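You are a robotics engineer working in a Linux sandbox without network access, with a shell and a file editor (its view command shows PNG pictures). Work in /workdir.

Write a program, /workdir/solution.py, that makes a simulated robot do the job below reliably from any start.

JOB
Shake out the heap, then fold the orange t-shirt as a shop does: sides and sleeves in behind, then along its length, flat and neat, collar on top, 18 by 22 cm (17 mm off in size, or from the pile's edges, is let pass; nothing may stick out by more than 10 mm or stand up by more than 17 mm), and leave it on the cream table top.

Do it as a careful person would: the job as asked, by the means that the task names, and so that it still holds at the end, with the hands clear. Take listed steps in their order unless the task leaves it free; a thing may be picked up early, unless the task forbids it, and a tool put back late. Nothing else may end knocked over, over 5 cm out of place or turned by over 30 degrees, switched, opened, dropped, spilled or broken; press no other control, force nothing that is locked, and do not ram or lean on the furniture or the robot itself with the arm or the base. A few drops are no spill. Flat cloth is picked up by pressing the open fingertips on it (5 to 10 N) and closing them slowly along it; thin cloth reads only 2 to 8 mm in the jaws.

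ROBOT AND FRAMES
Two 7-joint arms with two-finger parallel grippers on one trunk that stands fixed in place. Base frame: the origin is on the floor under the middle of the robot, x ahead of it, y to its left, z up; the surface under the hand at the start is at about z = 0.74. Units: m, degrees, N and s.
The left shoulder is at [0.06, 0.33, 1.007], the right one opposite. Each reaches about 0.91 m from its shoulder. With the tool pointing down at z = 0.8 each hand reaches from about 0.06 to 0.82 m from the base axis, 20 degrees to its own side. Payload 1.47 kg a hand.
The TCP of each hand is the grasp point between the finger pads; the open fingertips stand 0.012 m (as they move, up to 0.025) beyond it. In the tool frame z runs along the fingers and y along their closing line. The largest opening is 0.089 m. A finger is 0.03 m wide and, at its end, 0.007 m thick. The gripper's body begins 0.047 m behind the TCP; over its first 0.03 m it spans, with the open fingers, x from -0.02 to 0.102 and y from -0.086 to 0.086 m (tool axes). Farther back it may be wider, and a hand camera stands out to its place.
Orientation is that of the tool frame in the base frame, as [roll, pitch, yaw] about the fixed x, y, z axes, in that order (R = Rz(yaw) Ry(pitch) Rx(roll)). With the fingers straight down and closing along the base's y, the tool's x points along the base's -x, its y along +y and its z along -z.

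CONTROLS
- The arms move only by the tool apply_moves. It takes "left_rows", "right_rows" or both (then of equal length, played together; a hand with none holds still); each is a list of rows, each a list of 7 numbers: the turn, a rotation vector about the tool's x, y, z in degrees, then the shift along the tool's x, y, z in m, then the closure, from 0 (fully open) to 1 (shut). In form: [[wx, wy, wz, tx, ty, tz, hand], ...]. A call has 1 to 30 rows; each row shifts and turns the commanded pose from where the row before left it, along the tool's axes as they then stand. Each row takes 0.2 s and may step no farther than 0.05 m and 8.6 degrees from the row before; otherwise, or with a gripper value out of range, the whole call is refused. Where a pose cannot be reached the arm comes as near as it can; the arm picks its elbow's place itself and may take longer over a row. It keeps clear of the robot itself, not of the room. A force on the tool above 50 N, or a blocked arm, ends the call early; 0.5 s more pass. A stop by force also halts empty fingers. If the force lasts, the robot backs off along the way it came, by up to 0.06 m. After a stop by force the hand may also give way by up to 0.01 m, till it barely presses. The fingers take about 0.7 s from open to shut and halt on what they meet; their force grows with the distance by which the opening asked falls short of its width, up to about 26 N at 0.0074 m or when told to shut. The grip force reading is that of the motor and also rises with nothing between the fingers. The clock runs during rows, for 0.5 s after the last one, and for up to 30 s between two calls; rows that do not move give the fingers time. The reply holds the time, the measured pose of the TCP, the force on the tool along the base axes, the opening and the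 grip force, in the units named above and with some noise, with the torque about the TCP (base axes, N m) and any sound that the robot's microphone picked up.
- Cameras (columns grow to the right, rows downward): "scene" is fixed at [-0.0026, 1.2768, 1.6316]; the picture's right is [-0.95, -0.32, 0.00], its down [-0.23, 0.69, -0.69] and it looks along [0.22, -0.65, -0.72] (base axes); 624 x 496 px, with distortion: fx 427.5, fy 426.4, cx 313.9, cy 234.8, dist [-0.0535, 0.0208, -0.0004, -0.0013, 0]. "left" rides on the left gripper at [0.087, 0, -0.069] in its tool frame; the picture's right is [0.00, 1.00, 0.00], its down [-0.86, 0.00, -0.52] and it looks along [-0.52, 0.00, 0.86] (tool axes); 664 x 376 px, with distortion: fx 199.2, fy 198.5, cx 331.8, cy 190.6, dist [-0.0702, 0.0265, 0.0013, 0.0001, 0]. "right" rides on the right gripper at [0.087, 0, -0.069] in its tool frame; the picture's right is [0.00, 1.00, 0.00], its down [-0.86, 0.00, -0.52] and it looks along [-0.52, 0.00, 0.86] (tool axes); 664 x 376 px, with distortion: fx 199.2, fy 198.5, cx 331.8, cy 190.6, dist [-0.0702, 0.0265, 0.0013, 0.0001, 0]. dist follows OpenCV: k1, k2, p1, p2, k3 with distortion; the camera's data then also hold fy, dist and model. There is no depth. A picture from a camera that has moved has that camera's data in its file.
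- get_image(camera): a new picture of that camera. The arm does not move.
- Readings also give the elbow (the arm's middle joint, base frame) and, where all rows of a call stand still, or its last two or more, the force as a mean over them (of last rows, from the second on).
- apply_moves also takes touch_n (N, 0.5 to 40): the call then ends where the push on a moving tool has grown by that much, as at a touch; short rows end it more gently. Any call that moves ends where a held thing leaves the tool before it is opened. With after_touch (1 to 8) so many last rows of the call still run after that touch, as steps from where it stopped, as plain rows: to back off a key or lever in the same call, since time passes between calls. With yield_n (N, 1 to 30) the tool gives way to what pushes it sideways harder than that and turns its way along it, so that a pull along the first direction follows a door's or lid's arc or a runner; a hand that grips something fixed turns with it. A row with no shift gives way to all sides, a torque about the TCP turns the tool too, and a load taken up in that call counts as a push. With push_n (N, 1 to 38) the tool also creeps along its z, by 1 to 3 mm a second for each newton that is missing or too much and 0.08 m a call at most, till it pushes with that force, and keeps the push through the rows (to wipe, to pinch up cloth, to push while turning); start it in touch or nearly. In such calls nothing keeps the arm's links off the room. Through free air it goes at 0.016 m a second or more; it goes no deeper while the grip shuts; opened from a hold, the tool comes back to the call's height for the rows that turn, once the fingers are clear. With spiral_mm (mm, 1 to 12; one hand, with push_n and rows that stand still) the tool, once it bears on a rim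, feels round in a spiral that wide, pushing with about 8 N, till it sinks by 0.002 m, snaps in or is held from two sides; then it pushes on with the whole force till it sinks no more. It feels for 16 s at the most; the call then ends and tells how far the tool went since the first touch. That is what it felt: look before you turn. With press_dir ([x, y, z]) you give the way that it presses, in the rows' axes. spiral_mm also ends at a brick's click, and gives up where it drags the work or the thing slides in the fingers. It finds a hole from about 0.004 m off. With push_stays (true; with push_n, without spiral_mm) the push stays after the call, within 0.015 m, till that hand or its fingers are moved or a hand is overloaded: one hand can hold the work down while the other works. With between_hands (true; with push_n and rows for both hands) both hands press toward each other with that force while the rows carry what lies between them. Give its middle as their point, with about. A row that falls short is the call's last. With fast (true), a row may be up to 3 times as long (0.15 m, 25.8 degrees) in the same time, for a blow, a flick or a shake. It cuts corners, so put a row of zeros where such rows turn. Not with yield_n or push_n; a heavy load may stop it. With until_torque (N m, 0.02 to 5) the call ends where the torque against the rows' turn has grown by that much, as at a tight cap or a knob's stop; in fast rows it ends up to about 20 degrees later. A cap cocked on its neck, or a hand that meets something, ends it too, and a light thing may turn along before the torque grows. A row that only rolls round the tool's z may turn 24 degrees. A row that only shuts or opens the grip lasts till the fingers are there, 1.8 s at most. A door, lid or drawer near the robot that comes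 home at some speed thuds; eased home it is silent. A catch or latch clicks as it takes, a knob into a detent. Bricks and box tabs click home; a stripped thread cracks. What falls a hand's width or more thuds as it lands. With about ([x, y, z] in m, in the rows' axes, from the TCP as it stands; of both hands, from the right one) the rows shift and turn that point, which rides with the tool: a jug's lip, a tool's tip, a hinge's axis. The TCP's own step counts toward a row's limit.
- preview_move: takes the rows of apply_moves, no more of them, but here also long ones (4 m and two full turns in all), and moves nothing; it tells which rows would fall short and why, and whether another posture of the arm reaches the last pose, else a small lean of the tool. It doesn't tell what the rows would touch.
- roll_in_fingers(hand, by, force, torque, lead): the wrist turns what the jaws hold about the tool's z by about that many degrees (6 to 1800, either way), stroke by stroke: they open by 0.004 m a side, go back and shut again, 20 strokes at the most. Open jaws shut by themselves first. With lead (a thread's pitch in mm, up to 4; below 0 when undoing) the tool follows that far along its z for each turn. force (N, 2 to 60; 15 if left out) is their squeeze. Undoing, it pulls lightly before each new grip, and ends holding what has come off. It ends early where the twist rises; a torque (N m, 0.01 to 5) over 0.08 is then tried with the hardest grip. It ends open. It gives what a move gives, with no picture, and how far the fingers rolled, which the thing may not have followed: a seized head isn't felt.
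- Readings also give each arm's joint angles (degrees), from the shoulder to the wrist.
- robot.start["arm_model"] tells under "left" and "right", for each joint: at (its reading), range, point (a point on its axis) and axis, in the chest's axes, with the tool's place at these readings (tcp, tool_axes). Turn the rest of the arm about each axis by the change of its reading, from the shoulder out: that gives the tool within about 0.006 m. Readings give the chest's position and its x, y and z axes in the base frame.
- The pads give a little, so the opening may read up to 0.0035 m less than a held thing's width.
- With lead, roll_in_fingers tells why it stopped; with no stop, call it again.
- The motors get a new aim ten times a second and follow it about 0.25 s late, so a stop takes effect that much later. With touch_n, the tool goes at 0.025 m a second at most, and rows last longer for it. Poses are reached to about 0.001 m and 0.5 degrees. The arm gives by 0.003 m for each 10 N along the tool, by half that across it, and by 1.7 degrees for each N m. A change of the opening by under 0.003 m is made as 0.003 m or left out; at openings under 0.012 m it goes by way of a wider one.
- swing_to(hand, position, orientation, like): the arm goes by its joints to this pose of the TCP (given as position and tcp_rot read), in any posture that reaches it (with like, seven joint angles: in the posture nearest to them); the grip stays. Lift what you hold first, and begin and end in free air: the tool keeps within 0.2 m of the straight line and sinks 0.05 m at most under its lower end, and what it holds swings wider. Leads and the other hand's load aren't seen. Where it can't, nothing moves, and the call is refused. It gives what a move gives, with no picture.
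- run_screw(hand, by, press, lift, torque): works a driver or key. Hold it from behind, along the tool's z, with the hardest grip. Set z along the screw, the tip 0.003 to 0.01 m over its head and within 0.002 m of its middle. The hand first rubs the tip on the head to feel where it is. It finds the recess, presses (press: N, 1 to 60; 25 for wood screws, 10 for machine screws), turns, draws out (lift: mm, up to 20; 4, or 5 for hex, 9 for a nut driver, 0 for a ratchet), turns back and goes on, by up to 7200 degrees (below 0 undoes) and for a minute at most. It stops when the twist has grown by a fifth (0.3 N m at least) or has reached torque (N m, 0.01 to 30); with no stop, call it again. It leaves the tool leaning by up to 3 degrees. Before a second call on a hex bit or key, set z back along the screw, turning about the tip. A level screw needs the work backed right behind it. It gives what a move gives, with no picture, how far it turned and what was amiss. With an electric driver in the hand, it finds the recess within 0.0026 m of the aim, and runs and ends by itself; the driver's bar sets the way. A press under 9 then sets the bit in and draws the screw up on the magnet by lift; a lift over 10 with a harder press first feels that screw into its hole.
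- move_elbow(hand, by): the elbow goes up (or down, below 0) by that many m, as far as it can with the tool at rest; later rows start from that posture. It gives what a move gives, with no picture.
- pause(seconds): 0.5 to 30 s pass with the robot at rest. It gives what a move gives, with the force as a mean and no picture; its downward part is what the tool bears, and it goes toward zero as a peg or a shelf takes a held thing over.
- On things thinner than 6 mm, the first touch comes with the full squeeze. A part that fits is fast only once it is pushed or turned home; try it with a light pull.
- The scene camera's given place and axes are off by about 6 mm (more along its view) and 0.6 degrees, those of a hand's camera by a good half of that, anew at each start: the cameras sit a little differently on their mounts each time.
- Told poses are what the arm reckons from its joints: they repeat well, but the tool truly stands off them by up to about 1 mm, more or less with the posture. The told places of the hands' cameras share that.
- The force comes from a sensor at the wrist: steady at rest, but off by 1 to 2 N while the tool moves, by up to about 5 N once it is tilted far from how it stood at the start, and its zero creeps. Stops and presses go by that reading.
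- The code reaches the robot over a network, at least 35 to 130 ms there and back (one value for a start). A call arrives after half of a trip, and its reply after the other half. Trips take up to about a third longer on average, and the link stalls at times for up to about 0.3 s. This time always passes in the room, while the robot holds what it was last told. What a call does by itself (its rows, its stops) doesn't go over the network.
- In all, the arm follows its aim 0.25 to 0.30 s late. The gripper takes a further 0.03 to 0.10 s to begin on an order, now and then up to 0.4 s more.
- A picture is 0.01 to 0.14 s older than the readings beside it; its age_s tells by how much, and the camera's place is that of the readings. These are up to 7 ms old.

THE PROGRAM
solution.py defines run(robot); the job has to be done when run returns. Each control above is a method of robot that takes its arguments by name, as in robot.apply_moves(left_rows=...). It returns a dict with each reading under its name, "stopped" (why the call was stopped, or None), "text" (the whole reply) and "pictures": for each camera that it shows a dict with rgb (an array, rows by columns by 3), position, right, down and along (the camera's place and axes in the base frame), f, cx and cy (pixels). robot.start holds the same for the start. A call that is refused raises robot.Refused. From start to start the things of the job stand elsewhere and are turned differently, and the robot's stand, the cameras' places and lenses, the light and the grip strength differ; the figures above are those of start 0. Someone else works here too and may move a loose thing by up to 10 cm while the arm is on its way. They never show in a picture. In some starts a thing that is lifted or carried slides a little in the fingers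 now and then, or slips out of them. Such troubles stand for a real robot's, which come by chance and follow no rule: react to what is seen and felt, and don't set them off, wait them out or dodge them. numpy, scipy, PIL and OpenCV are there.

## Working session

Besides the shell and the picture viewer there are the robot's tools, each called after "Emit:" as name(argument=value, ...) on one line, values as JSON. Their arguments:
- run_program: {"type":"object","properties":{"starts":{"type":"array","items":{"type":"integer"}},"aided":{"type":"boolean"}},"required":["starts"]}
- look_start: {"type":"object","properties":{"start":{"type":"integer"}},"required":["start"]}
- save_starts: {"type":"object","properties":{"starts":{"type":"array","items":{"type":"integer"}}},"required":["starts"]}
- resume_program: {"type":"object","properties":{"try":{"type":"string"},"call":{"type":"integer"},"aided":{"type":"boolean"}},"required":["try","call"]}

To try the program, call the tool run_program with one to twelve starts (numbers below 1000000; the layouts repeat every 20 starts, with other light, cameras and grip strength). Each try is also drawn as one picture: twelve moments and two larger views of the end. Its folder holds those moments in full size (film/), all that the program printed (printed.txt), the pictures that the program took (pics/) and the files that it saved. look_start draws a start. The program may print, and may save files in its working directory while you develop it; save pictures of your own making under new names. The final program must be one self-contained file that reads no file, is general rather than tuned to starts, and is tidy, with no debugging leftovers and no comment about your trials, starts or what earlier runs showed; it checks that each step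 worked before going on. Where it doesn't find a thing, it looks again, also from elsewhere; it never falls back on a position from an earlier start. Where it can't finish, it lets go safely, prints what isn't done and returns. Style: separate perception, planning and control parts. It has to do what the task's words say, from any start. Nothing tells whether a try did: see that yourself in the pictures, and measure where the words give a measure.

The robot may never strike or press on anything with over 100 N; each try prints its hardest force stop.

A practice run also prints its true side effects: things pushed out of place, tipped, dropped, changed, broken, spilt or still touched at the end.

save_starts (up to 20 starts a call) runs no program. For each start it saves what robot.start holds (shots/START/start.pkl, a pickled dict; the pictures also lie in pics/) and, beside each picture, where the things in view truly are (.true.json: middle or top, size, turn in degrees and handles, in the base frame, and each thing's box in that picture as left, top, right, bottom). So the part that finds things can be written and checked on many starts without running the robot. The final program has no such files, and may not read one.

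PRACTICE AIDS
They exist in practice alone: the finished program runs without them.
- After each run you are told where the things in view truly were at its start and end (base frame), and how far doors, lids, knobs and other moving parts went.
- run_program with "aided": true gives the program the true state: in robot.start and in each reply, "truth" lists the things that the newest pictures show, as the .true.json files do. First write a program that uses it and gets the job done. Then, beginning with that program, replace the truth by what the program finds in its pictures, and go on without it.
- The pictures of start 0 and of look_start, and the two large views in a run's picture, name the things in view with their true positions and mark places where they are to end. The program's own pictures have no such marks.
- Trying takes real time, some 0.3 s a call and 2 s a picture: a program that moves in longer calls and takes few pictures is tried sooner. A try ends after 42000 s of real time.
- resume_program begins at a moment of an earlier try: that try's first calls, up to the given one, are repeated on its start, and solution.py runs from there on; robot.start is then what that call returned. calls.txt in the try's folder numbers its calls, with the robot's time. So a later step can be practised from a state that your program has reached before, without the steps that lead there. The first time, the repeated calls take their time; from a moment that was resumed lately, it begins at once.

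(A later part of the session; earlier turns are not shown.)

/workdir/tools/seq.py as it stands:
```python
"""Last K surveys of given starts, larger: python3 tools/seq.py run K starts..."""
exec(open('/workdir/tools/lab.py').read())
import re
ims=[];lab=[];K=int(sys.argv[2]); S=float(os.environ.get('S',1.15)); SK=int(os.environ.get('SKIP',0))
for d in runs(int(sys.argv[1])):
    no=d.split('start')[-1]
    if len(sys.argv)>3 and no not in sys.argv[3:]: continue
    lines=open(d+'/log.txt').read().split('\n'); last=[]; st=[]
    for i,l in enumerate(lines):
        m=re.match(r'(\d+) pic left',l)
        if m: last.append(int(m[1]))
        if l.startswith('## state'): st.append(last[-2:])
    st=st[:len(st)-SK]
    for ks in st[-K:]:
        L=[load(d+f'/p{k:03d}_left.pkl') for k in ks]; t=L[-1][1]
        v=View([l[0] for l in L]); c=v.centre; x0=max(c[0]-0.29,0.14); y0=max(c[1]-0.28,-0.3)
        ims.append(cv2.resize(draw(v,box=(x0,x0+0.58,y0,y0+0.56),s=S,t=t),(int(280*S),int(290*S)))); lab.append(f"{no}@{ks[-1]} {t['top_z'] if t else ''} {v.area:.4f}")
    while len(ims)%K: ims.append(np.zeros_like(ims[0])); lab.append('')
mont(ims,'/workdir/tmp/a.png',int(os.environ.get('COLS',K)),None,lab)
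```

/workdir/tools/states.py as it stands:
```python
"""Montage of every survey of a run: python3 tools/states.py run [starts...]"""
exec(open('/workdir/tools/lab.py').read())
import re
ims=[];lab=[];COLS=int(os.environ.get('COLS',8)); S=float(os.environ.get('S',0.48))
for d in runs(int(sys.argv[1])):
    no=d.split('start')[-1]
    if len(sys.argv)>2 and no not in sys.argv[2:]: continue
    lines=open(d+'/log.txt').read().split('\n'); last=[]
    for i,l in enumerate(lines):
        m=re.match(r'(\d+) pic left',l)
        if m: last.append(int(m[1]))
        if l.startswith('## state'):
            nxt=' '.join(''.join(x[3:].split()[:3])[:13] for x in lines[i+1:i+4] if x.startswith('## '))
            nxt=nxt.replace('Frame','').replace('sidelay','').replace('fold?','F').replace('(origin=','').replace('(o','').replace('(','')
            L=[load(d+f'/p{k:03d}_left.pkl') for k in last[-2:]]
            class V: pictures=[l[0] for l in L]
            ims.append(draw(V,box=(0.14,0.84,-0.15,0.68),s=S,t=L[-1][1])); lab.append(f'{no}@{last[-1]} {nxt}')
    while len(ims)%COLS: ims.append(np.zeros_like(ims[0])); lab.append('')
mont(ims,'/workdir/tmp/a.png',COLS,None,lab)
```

```bash
cd /workdir && COLS=13 S=0.36 python3 tools/states.py 28 2 4 5 6 7 11; cp tmp/a.png tmp/a1.png; COLS=13 S=0.36 python3 tools/states.py 28 13 14 15 16 18 19; grep -h 'fold?' runs/028_start*/log.txt | sed 's/Frame.*angle=//' | cut -c1-150
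```

```text
## fold? 0 75.2242938306968) 1.0 False hem10 collar8 seam+12 slv+11 sh+4 seam-5 slv-17 sh-8 exc17 wr29
## fold? 0 73.50805809735219) 1.15 True hem4 collar5 seam+5 slv+7 sh+5 seam-3 slv-11 sh-5 exc14 wr20
## fold? 1 73.28637713705203) 1.15 True hem5 collar6 fold+4 seam-4 slv-9 sh-3 exc13 wr4931
## fold? 2 72.64388152873477) 1.15 True hem8 collar8 fold+8 fold-5 exc10 wr5095
## fold? 2 73.12153649498588) 1.15 True hem9 collar7 fold+7 fold-6 exc10 wr5146
## fold? 0 78.69894780745815) 1.0 False hem9 collar14 seam+5 slv+11 sh+7 seam-10 slv-41 sh-16 exc32 wr41
## fold? 0 79.49157379561986) 1.15 False hem2 collar44 seam+5 slv+21 sh+21 seam-18 slv-48 sh-39 exc44 wr72
## fold? 0 85.5745725124437) 1.15 False hem8 collar37 seam+83 slv+184 sh+109 seam-5 slv-21 sh-7 exc108 wr5121
## fold? 0 75.53047064898789) 1.15 False hem12 collar6 seam+48 slv+144 sh+65 seam-3 slv-94 sh-19 exc80 wr74
## fold? 0 93.87504267875035) 1.15 False hem3 collar64 seam+9 slv+91 sh+63 seam-44 slv-84 sh-64 exc66 wr108
## fold? 0 71.96070683316304) 1.45 False hem8 collar5 seam+6 slv+9 sh+4 seam-27 slv-18 sh-4 exc30 wr37
## fold? 0 70.08715559757836) 1.6 False hem17 collar4 seam+31 slv+4 sh+4 seam-23 slv-14 sh-2 exc36 wr53
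## fold? 0 68.26221049581385) 1.0 False hem55 collar4 seam+21 slv+6 sh+3 seam-53 slv-8 sh-1 exc66 wr71
## fold? 0 74.87959314948573) 1.15 False hem4 collar5 seam+7 slv+14 sh+3 seam-4 slv-9 sh-5 exc14 wr38
## fold? 0 74.46411297081826) 1.3 False hem37 collar5 seam+13 slv+5 sh+5 seam-16 slv-14 sh-6 exc43 wr74
## fold? 0 78.16815597811677) 1.45 False hem3 collar33 seam+5 slv+19 sh+15 seam-3 slv-28 sh-29 exc31 wr59
## fold? 0 68.82432224541624) 1.6 False hem42 collar4 seam+39 slv+13 sh+3 seam-18 slv-7 sh-3 exc50 wr67
## fold? 0 62.03416863819498) 1.0 False hem17 collar12 seam+70 slv+162 sh+81 seam-3 slv-17 sh-12 exc92 wr5205
## fold? 0 74.74497448925803) 1.0 False hem2 collar28 seam+6 slv+17 sh+21 seam-13 slv-70 sh-29 exc51 wr58
## fold? 0 75.10681050025237) 1.15 False hem6 collar10 seam+8 slv+7 sh+6 seam-6 slv-16 sh-9 exc21 wr35
## fold? 0 79.54783087932765) 1.3 False hem1 collar60 seam+5 slv+25 sh+29 seam-29 slv-69 sh-62 exc71 wr68
## fold? 0 71.9347874539798) 1.3 False hem22 collar8 seam+31 slv+2 sh+3 seam-24 slv-8 sh-7 exc37 wr52
## fold? 0 77.05987511454846) 1.45 False hem4 collar65 seam+6 slv+23 sh+29 seam-9 slv-45 sh-66 exc80 wr75
## fold? 0 75.87824927554199) 1.7 False hem3 collar42 seam+6 slv+19 sh+23 seam-19 slv-45 sh-46 exc48 wr62
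## fold? 0 78.79516620128709) 1.7 False hem1 collar55 seam+6 slv+23 sh+25 seam-22 slv-61 sh-54 exc59 wr66
## fold? 0 73.42532151716439) 1.0 False hem6 collar3 seam+18 slv+7 sh+4 seam-6 slv-28 sh-7 exc25 wr74
## fold? 0 72.16656830008692) 1.15 False hem5 collar3 seam+23 slv+6 sh+2 seam-8 slv-7 sh-3 exc27 wr69
## fold? 0 72.12673267644428) 1.3 False hem7 collar4 seam+23 slv+9 sh+4 seam-6 slv-10 sh-3 exc28 wr56
## fold? 0 70.86077897905437) 1.45 False hem8 collar4 seam+23 slv+8 sh+4 seam-12 slv-8 sh-3 exc28 wr61
## fold? 0 72.96337433763661) 1.6 False hem4 collar4 seam+17 slv+14 sh+4 seam-4 slv-10 sh-3 exc22 wr60
## fold? 0 73.51947366520616) 1.7 False hem3 collar4 seam+17 slv+19 sh+6 seam-6 slv-10 sh-2 exc22 wr59
## fold? 0 79.00074230465758) 1.0 False hem3 collar3 seam+6 slv+10 sh+1 seam-4 slv-14 sh-2 exc20 wr32
## fold? 0 78.22605588110866) 1.15 False hem4 collar3 seam+11 slv+9 sh+6 seam-6 slv-7 sh-3 exc15 wr37
## fold? 0 77.13046597227415) 1.3 True hem3 collar3 seam+10 slv+10 sh+7 seam-8 slv-22 sh-5 exc20 wr36
## fold? 0 77.78780212845349) 1.45 True hem4 collar3 seam+14 slv+10 sh+7 seam-7 slv-8 sh-3 exc18 wr38
## fold? 0 74.9345765356607) 1.6 True hem6 collar3 seam+14 slv+12 sh+8 seam-10 slv-18 sh-4 exc19 wr37
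## fold? 0 77.4711728110656) 1.7 True hem3 collar4 seam+8 slv+12 sh+7 seam-3 slv-7 sh-2 exc13 wr32
## fold? 0 82.13054652539014) 1.45 False hem5 collar28 seam+23 slv+85 sh+39 seam-2 slv-5 sh-12 exc54 wr62
```

View /workdir/tmp/a1.png

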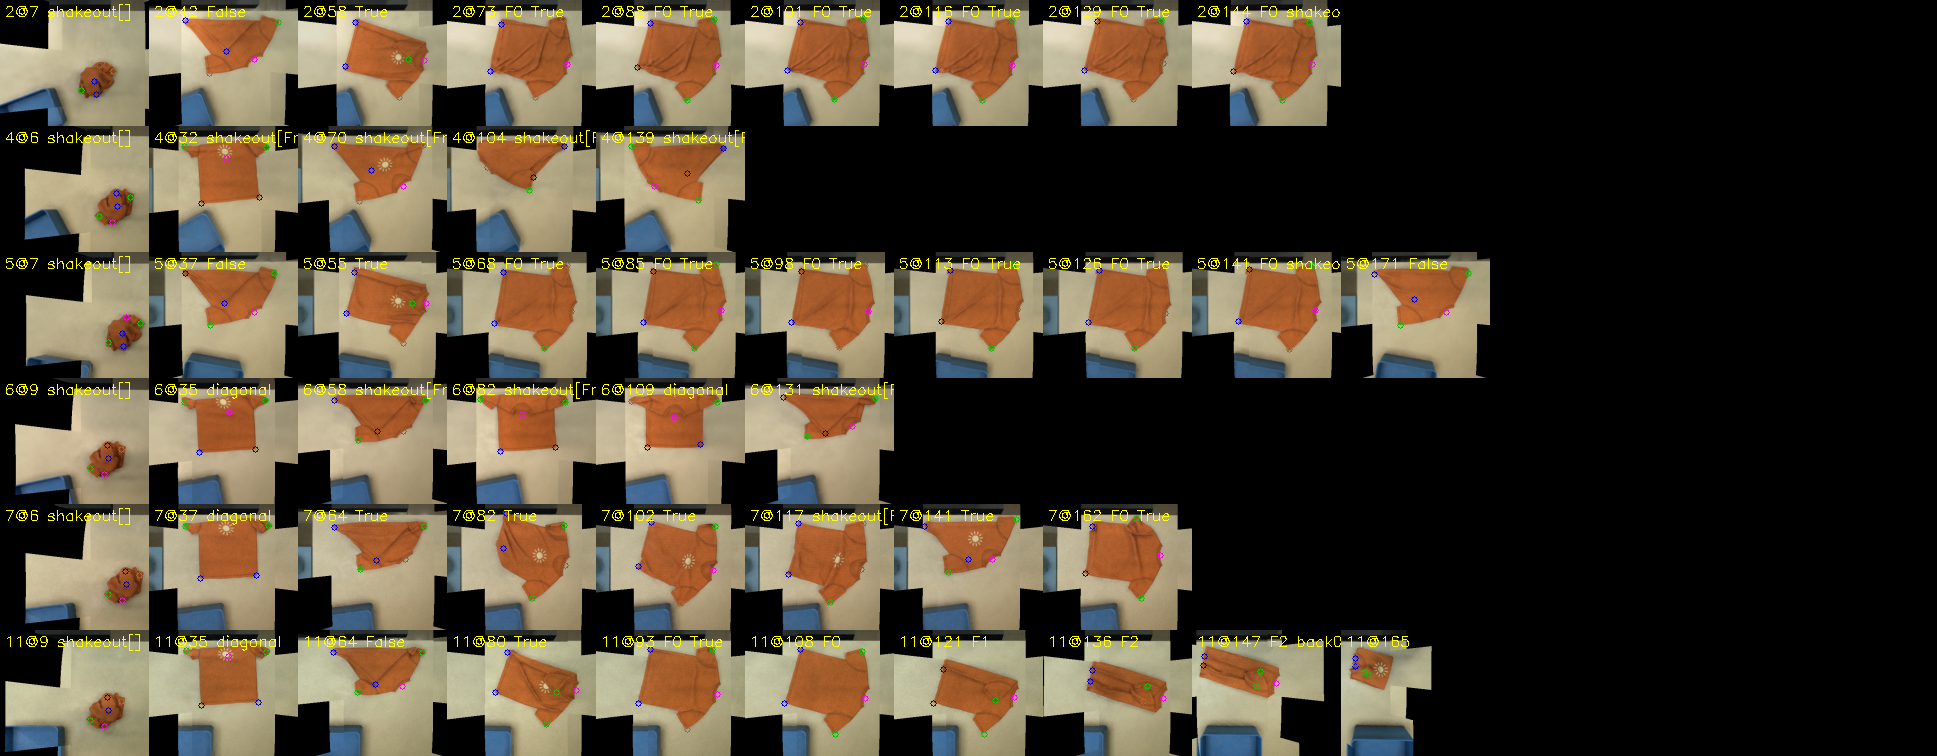

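View /workdir/tmp/a.png

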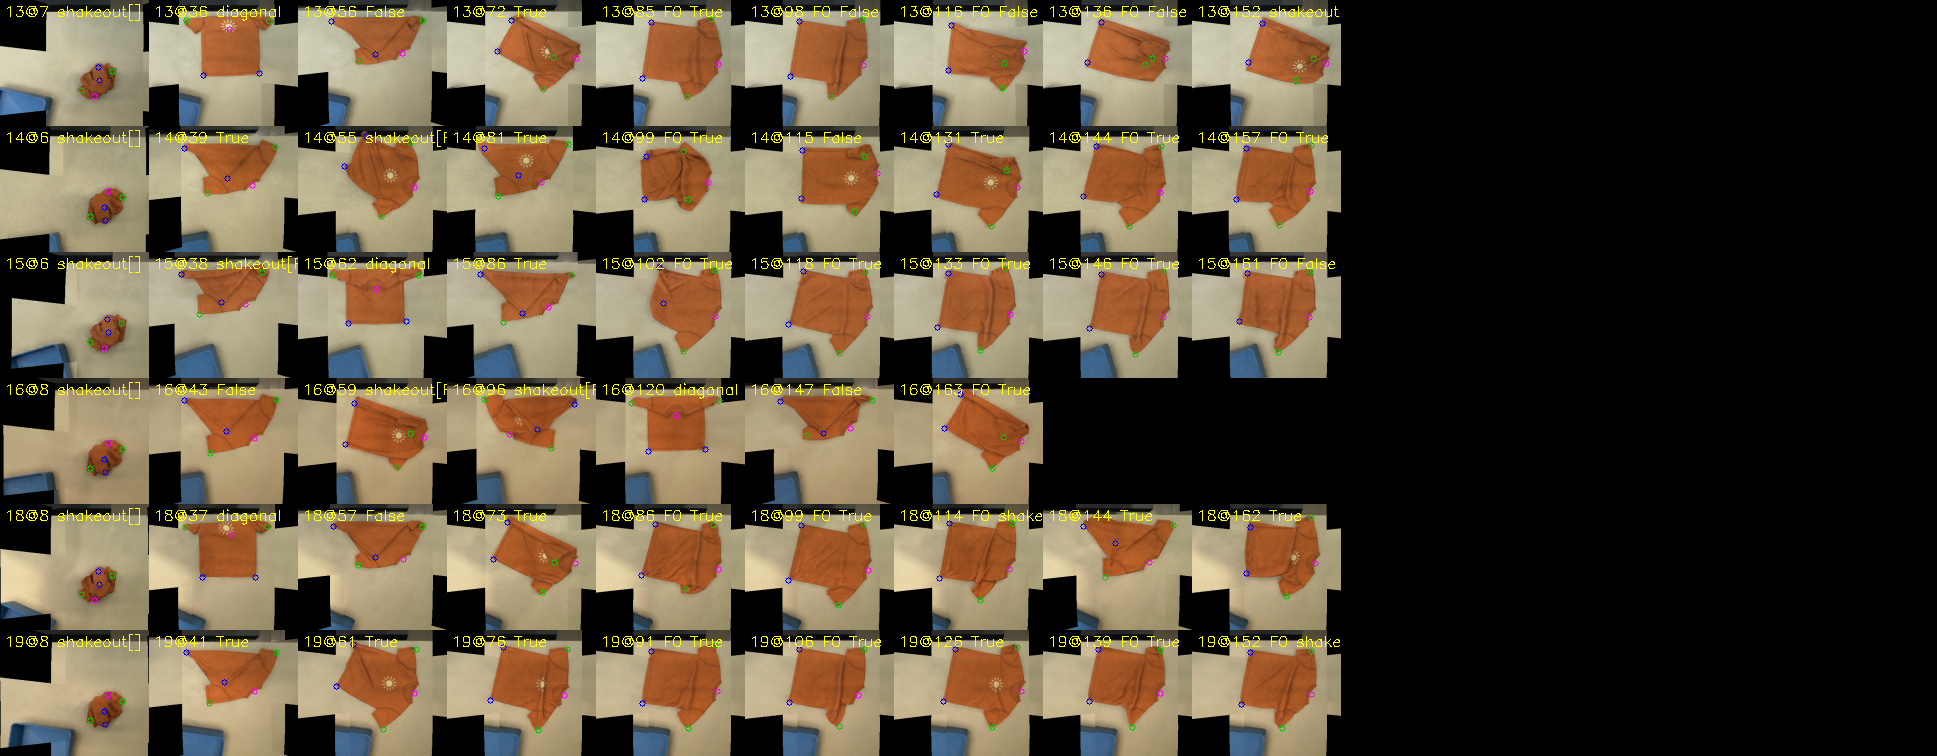

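```bash
cd /workdir && S=1.1 python3 tools/seq.py 28 6 2 5 13 15; cp tmp/a.png tmp/a1.png; S=1.1 python3 tools/seq.py 28 6 11 14 18 19
```

```text
(no output)
```

View /workdir/tmp/a1.png

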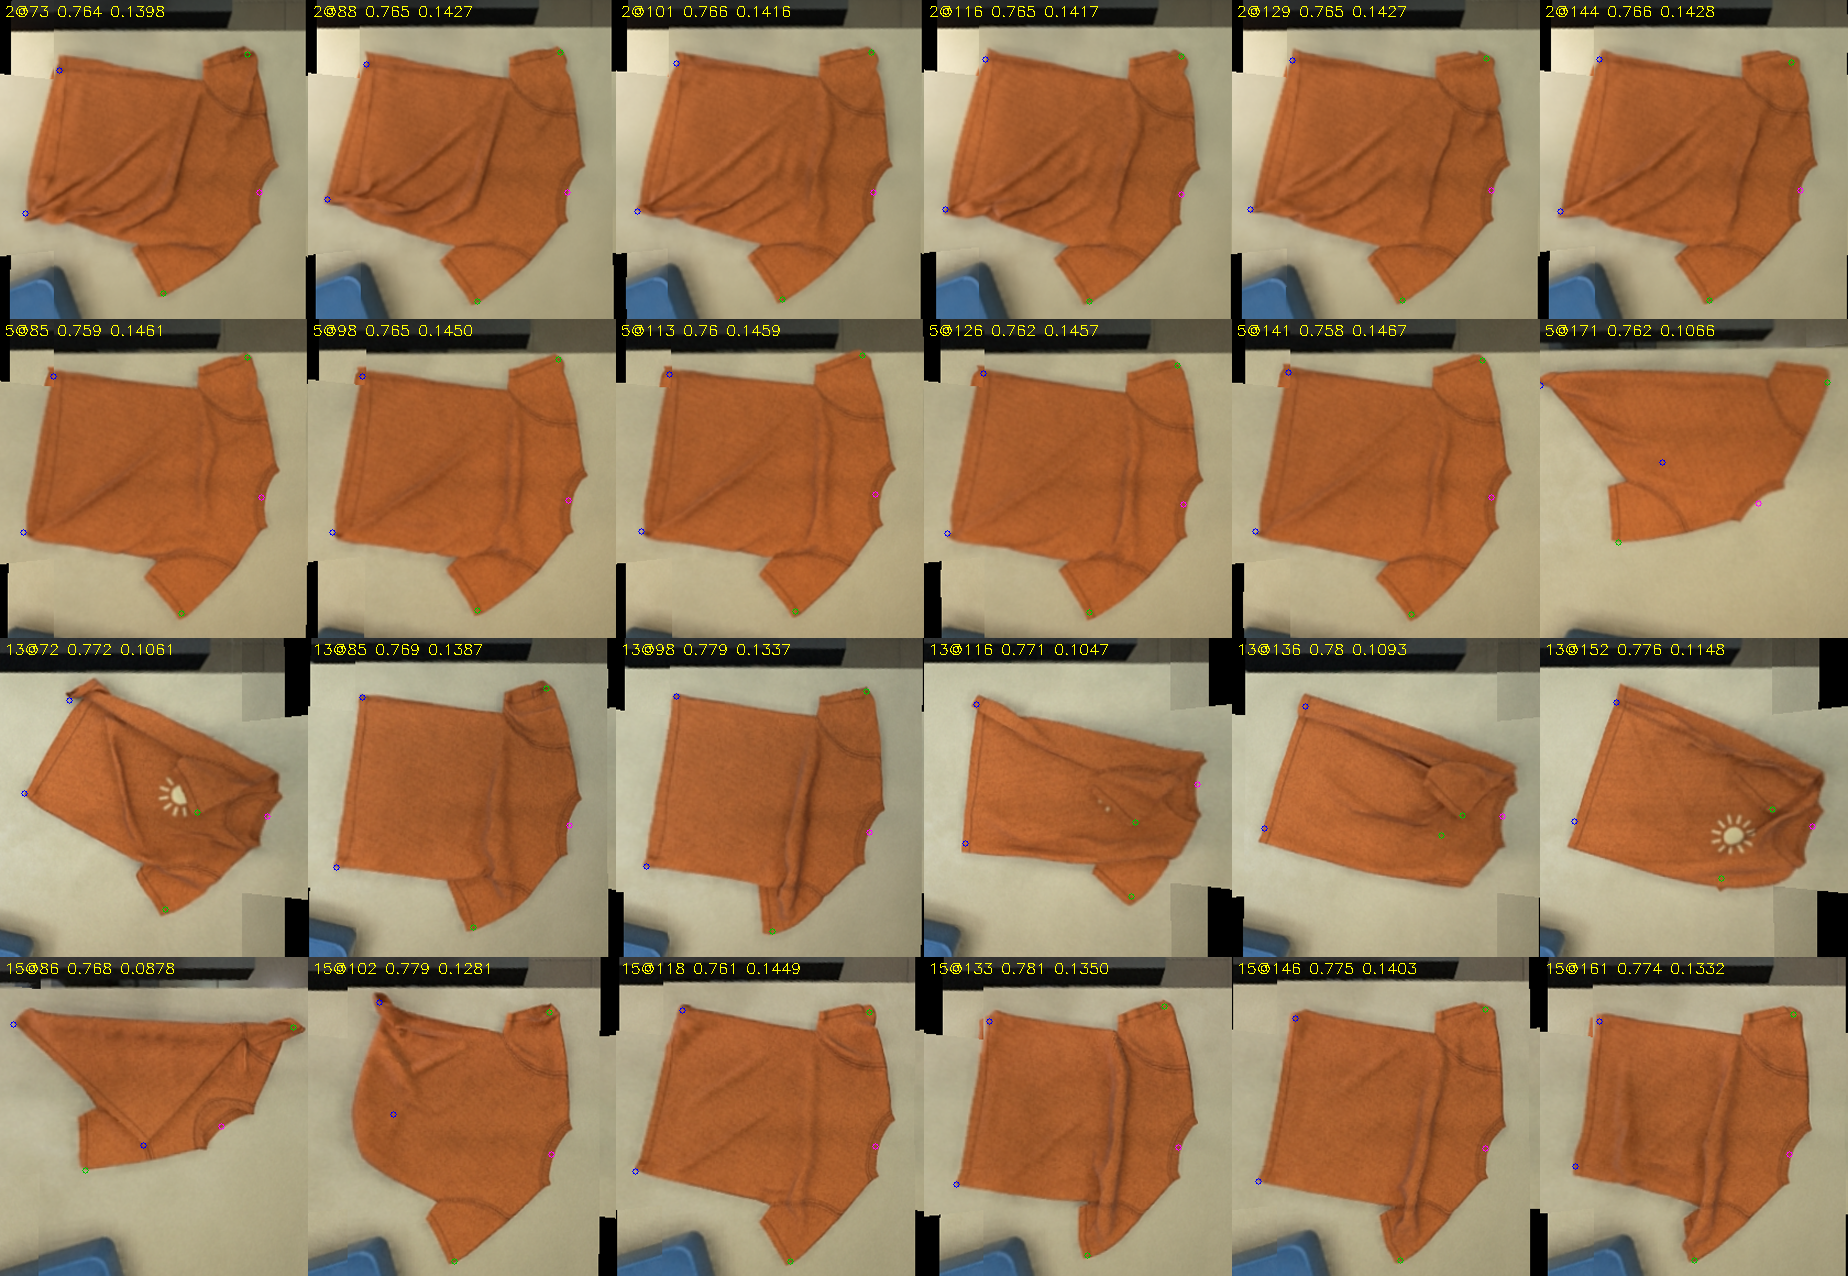

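View /workdir/tmp/a.png

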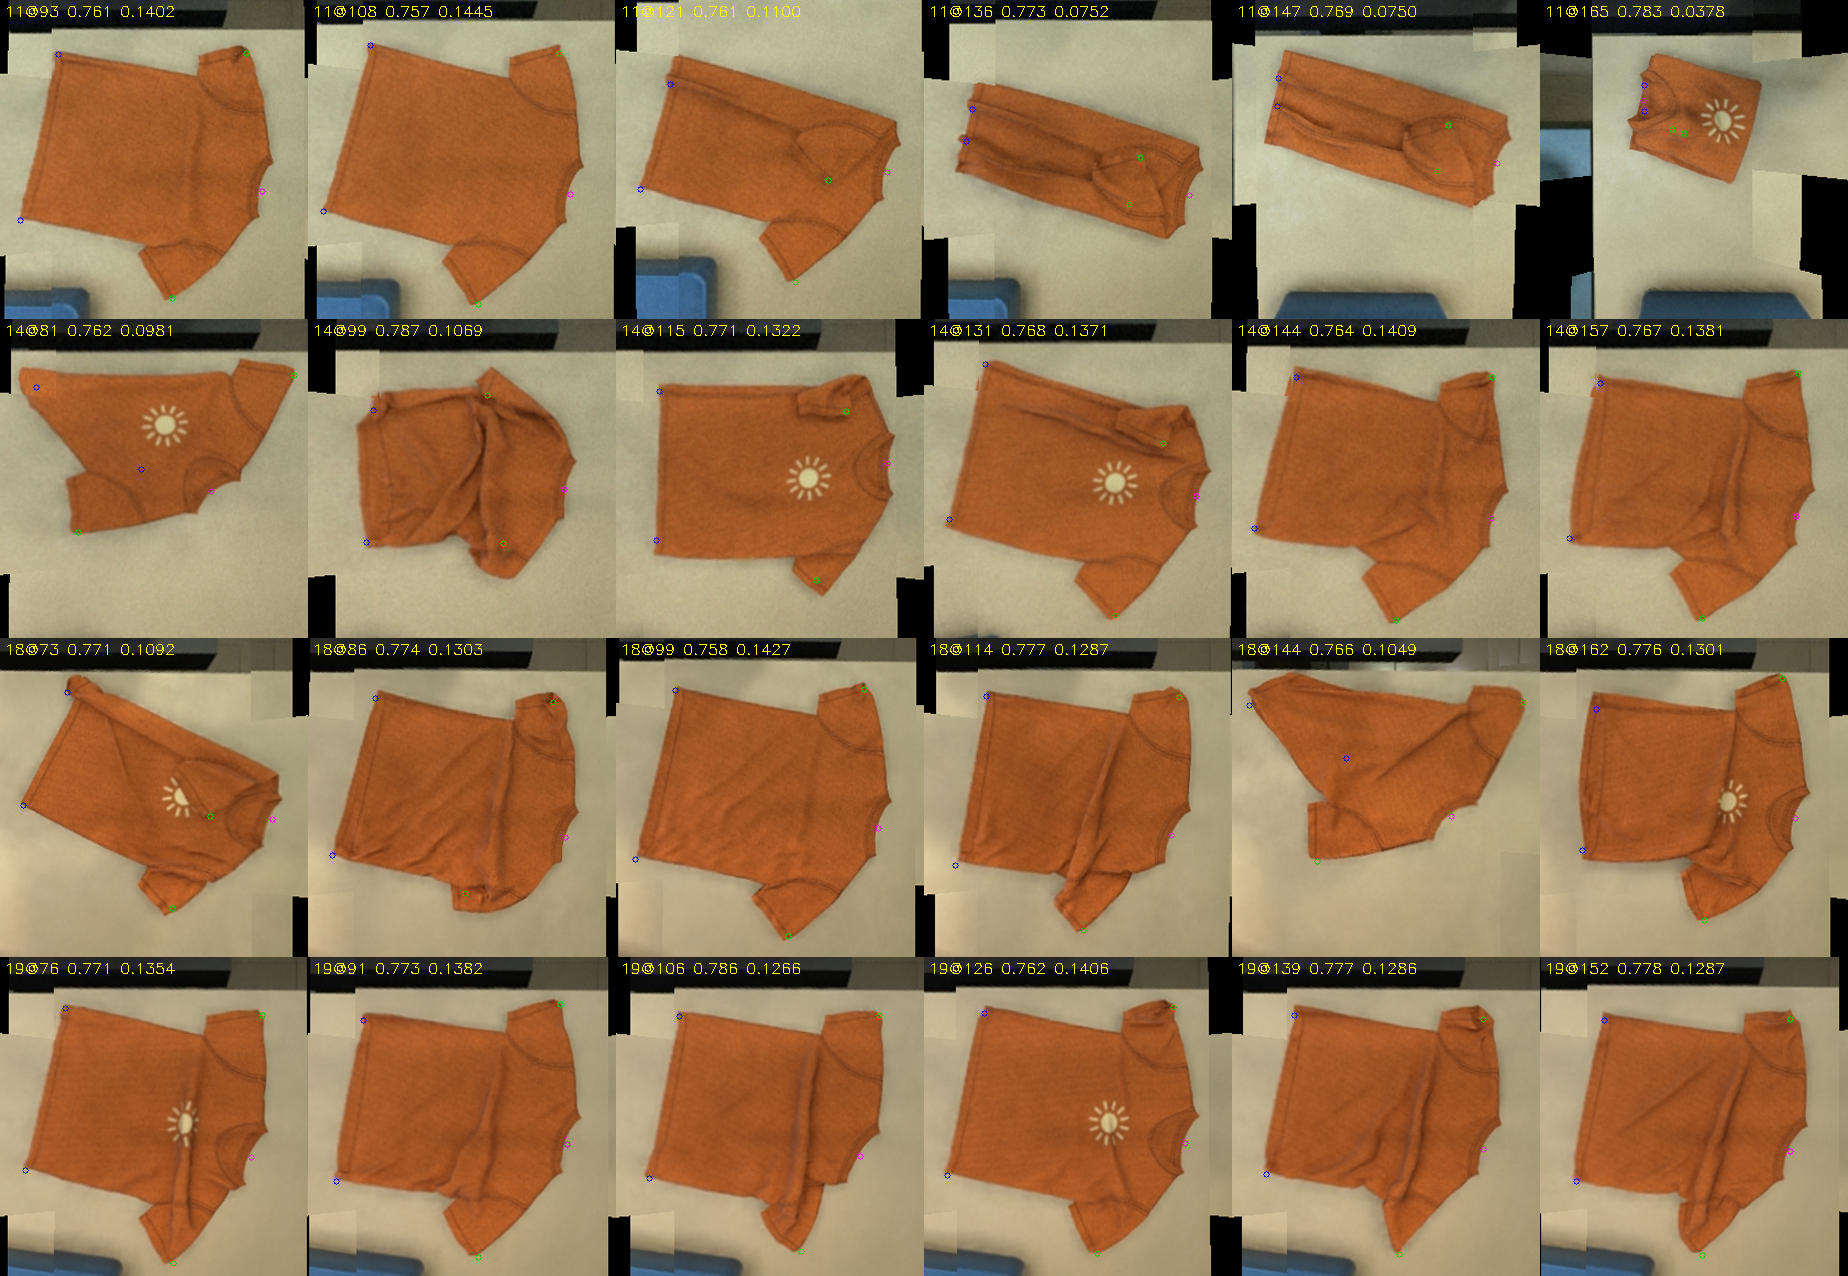

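```bash
which gcc cc g++ clang tcc rustc go as ld node java; nproc; free -g; python3 -V; python3 -m pip list 2>/dev/null; lscpu | head -20
```

```text
2
               total        used        free      shared  buff/cache   available
Mem:               3           0           3           0           0           3
Swap:              0           0           0
Python 3.13.15which: no gcc in (/usr/local/sbin:/usr/local/bin:/usr/sbin:/usr/bin:/sbin:/bin)
which: no cc in (/usr/local/sbin:/usr/local/bin:/usr/sbin:/usr/bin:/sbin:/bin)
which: no g++ in (/usr/local/sbin:/usr/local/bin:/usr/sbin:/usr/bin:/sbin:/bin)
which: no clang in (/usr/local/sbin:/usr/local/bin:/usr/sbin:/usr/bin:/sbin:/bin)
which: no tcc in (/usr/local/sbin:/usr/local/bin:/usr/sbin:/usr/bin:/sbin:/bin)
which: no rustc in (/usr/local/sbin:/usr/local/bin:/usr/sbin:/usr/bin:/sbin:/bin)
which: no go in (/usr/local/sbin:/usr/local/bin:/usr/sbin:/usr/bin:/sbin:/bin)
which: no as in (/usr/local/sbin:/usr/local/bin:/usr/sbin:/usr/bin:/sbin:/bin)
which: no ld in (/usr/local/sbin:/usr/local/bin:/usr/sbin:/usr/bin:/sbin:/bin)
which: no node in (/usr/local/sbin:/usr/local/bin:/usr/sbin:/usr/bin:/sbin:/bin)
which: no java in (/usr/local/sbin:/usr/local/bin:/usr/sbin:/usr/bin:/sbin:/bin)
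bash: lscpu: command not found
```

```bash
cd /workdir && cat tmp/v2.py; python3 tmp/v2.py 28 11; tail -42 runs/028_start11/log.txt | cut -c1-220; ls runs/028_start11 runs/028_start11/film
```

```text
exec(open('/workdir/tools/lab.py').read())
ims=[];lab=[]
for d in runs(int(sys.argv[1])):
    if d.split('start')[-1] not in sys.argv[2:]: continue
    L=[load(f) for f in pics(d,'left')[-2:]]; ps=[l[0] for l in L]; t=L[-1][1]
    c=t['centre']; box=(max(c[0]-0.15,0.14),max(c[0]-0.15,0.14)+0.3,c[1]-0.15,c[1]+0.15)
    v=View(ps,0.012); r=cv2.minAreaRect(v.outline.astype(np.float32)); print(d,r,t)
    for p in ps:
        w=View([p],0.012); im=draw(w,box,2.6,None,[cv2.boxPoints(r),np.array(t['corners'])[:,:2]],height=0.012); ims.append(im); lab.append(d.split('/')[-1])
mont(ims,'/workdir/tmp/a.png',4,None,lab)
/workdir/runs/028_start11 ((0.347381055355072, 0.013326175510883331), (0.2140302062034607, 0.18516631424427032), 71.99584197998047) {'name': 'orange t-shirt', 'centre': [0.352, 0.019, 0.754], 'corners': [[0.238, -0.061, 0.742], [0.409, -0.101, 0.746], [0.463, 0.084, 0.759], [0.287, 0.131, 0.754]], 'top_z': 0.783, 'own_corners': [[0.342, -0.074, 0.755], [0.295, -0.074, 0.757], [0.382, 0.0, 0.766], [0.374, -0.023, 0.752]], 'lies_open': 0.26, 'neck': [0.321, -0.075, 0.747]}
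134 swing 0r 9/2.8 t252.5 l[0.45,0.344,1.084] F-0.3 w88.9 q[-8,-16,0,115,10,83,-99] e[0.03,0.33,1.3] 
135 apply 1r 3/0.8 t253.3 l[0.449,0.343,1.084] F-0.2 w88.9 q[-8,-17,0,115,10,83,-100] e[0.03,0.33,1.3] 
136 pic left [[0.421, 0.111, 0.77], [0.362, 0.122, 0.758], [0.535, 0.408, 0.749], [0.45, 0.428, 0.757]] [0.52, 0.516, 0.742] 0.773 0.53
## state (2, 1) 0.0745 False the shirt is not folded
## fold? 2 Frame(origin=array([0.39129057, 0.11117043]), angle=72.64388152873477) 1.15 True hem8 collar8 fold+8 fold-5 exc10 wr5095
137 apply 4r 9/3.1 t256.4 r[0.41,0.168,0.867] F-0.1 w88.9 q[35,35,25,89,-16,60,-8] e[0.22,-0.19,1.22] 
138 apply 3r 17/1.3 t257.7 r[0.408,0.169,0.759] F2.2 w88.9 q[37,44,22,92,-21,48,-5] e[0.24,-0.17,1.18] 
139 apply 15r 139/3.8 t261.5 r[0.327,-0.038,0.757] F4.2 w89.7 q[18,13,27,144,-14,24,-16] e[0.16,-0.27,1.28] 
140 apply 3r 30/2.0 t263.5 r[0.328,-0.041,0.861] F-0.1 w88.9 q[15,-6,32,141,5,44,-32] e[0.07,-0.3,1.3] 
141 apply 3r 4/1.4 t264.9 r[0.3,-0.25,1.063] F-0.5 w88.9 q[2,-46,10,138,8,87,-21] e[-0.12,-0.33,1.25] 
142 apply 2r 3/1.2 t266.1 l[0.368,0.136,1.085] F-0.1 w88.9 q[3,-28,18,124,18,80,-73] e[-0.03,0.32,1.29] 
143 pic left [[0.333, -0.087, 0.766], [0.282, -0.084, 0.758], [0.451, 0.205, 0.749], [0.367, 0.225, 0.757]] [0.436, 0.314, 0.742] 0.769 0.53
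144 apply 9r 7/2.6 t268.7 l[0.369,0.089,1.084] F-0.3 w88.9 q[-44,-39,62,108,24,95,103] e[-0.03,0.18,1.25] 
145 swing 0r 8/2.5 t271.2 l[0.368,0.087,1.084] F-0.1 w88.9 q[43,-11,0,109,-8,89,134] e[0.06,0.33,1.3] 
146 apply 1r 3/0.8 t272.0 l[0.368,0.089,1.085] F0.0 w88.9 q[43,-12,0,109,-7,89,133] e[0.06,0.34,1.3] 
147 pic left [[0.333, -0.087, 0.766], [0.282, -0.084, 0.758], [0.451, 0.205, 0.749], [0.367, 0.225, 0.757]] [0.436, 0.314, 0.742] 0.769 0.53
## state (2,) 0.0742 False the shirt is not folded
## fold? 2 Frame(origin=array([ 0.30958368, -0.09257975]), angle=73.12153649498588) 1.15 True hem9 collar7 fold+7 fold-6 exc10 wr5146
## back 0.0
148 apply 6r 9/2.9 t274.9 l[0.357,0.315,0.884] F0.1 w50.4 q[42,-45,-44,162,-37,51,13] e[-0.05,0.48,1.24] r[0.491,0.267,0.88] F-0.8 w49.7 q[35,56,33,58,-22,60,78] e[0.26,-0.15,1.14] 
149 apply 1r 3/0.8 t275.7 l[0.357,0.316,0.944] F-0.1 w50.4 q[44,-51,-37,156,-32,64,12] e[-0.06,0.49,1.22] 
150 swing 0r 6/1.6 t277.3 l[0.358,0.316,0.944] F-0.1 w50.4 q[3,-41,-1,157,1,56,-16] e[-0.09,0.34,1.26] 
151 apply 1r 3/0.8 t278.1 l[0.357,0.315,0.884] F-0.6 w50.4 q[3,-35,-2,164,2,43,-16] e[-0.06,0.34,1.28] r[0.491,0.267,0.883] F0.0 w49.7 q[35,56,33,58,-22,60,78] e[0.26,-0.15,1.14] 
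152 pic left [[0.333, -0.087, 0.766], [0.282, -0.084, 0.758], [0.451, 0.205, 0.749], [0.367, 0.225, 0.757]] [0.436, 0.314, 0.742] 0.769 0.53
153 pic right [[0.333, -0.087, 0.766], [0.282, -0.084, 0.758], [0.451, 0.205, 0.749], [0.367, 0.225, 0.757]] [0.436, 0.314, 0.742] 0.769 0.53
154 apply 3r 21/1.9 t280.0 l[0.359,0.315,0.768] F2.1 w50.4 q[9,-8,-6,170,9,10,-22] e[0.07,0.33,1.3] r[0.494,0.267,0.771] F6.5 w50.4 q[36,64,30,61,-23,48,78] e[0.27,-0.14,1.1] 
155 apply 8r 103/2.3 t282.3 l[0.352,0.292,0.77] F8.8 w4.7 q[9,-9,-1,171,7,10,-15] e[0.06,0.33,1.3] r[0.486,0.248,0.77] F10.3 w2.3 q[32,59,30,72,-24,42,79] e[0.28,-0.16,1.12] 
156 apply 10r 151/3.4 t285.7 l[0.282,0.071,0.91] F-0.2 w4.4 q[23,-29,29,153,13,48,24] e[-0.05,0.35,1.28] r[0.42,0.031,0.912] F-0.6 w2.3 q[8,18,38,108,-4,63,64] e[0.18,-0.28,1.27] 
157 pic left [[0.343, -0.077, 0.764], [0.291, -0.075, 0.758], [0.391, 0.044, 0.826], [0.396, -0.012, 0.794]] [0.354, 0.072, 0.894] 0.909 0.27
158 pic right [[0.343, -0.077, 0.764], [0.291, -0.075, 0.758], [0.391, 0.044, 0.826], [0.397, -0.012, 0.794]] [0.354, 0.072, 0.894] 0.909 0.27
## hem Frame(origin=array([ 0.30958368, -0.09257975]), angle=73.12153649498588) Frame(origin=array([ 0.31821629, -0.08236067]), angle=72.96454805111165) [ 0.0123 -0.0053]
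159 apply 5r 93/2.3 t288.0 l[0.264,-0.012,0.783] F2.0 w4.4 q[14,8,45,148,-27,23,66] e[0.12,0.28,1.29] r[0.404,-0.053,0.782] F1.3 w2.3 q[4,19,33,130,-6,39,58] e[0.2,-0.29,1.27] 
160 apply 20r 194/5.4 t293.4 l[0.261,-0.021,0.859] F-0.3 w83.7 q[11,-10,52,145,3,36,44] e[0.04,0.29,1.3] r[0.4,-0.063,0.86] F-0.3 w83.7 q[-3,6,39,129,3,51,50] e[0.13,-0.3,1.29] 
161 apply 3r 5/1.3 t294.7 r[0.299,-0.25,1.063] F-0.4 w86.8 q[1,-47,11,138,8,87,-22] e[-0.12,-0.32,1.25] 
162 apply 4r 5/1.5 t296.2 l[0.35,0.047,0.974] F-0.4 w87.6 q[25,-18,14,135,15,56,-59] e[0.02,0.34,1.3] 
163 pic left [[0.342, -0.074, 0.755], [0.295, -0.074, 0.757], [0.382, 0.0, 0.766], [0.374, -0.023, 0.752]] [0.321, -0.075, 0.747] 0.783 0.26
164 apply 9r 8/2.5 t298.7 l[0.35,-0.002,0.974] F-0.1 w87.6 q[12,1,41,114,-7,74,145] e[0.1,0.29,1.3] 
165 pic left [[0.342, -0.074, 0.755], [0.295, -0.074, 0.757], [0.382, 0.0, 0.766], [0.374, -0.023, 0.752]] [0.321, -0.075, 0.747] 0.783 0.26
## pile 0.186 0.215 0.006 0.009
## state (3,) 0.0362 True None
166 apply 6r 8/2.4 t301.1 l[0.349,0.721,1.064] F-0.3 w87.6 q[-9,2,-46,100,2,79,5] e[0.1,0.37,1.3] 
167 pic scene [[0.342, -0.074, 0.755], [0.295, -0.074, 0.757], [0.382, 0.0, 0.766], [0.374, -0.023, 0.752]] [0.321, -0.075, 0.747] 0.783 0.26
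runs/028_start11:
calls.txt
film
film.png
log.txt
p001_scene.pkl
p007_left.pkl
p009_left.pkl
p011_left.pkl
p018_right.pkl
p020_right.pkl
p033_left.pkl
p035_left.pkl
p040_left.pkl
p041_right.pkl
p054_left.pkl
p056_left.pkl
p060_left.pkl
p064_left.pkl
p066_left.pkl
p067_right.pkl
p078_left.pkl
p080_left.pkl
p082_left.pkl
p083_right.pkl
p091_left.pkl
p093_left.pkl
p095_left.pkl
p096_right.pkl
p106_left.pkl
p108_left.pkl
p110_left.pkl
p111_right.pkl
p119_left.pkl
p121_left.pkl
p123_left.pkl
p124_right.pkl
p132_left.pkl
p136_left.pkl
p143_left.pkl
p147_left.pkl
p152_left.pkl
p153_right.pkl
p157_left.pkl
p158_right.pkl
p163_left.pkl
p165_left.pkl
p167_scene.pkl
pics
printed.txt
solution.py

runs/028_start11/film:
00_0s.png
01_13s.png
02_36s.png
03_61s.png
04_82s.png
05_101s.png
06_124s.png
07_151s.png
08_183s.png
09_232s.png
10_276s.png
11_301s.png
```

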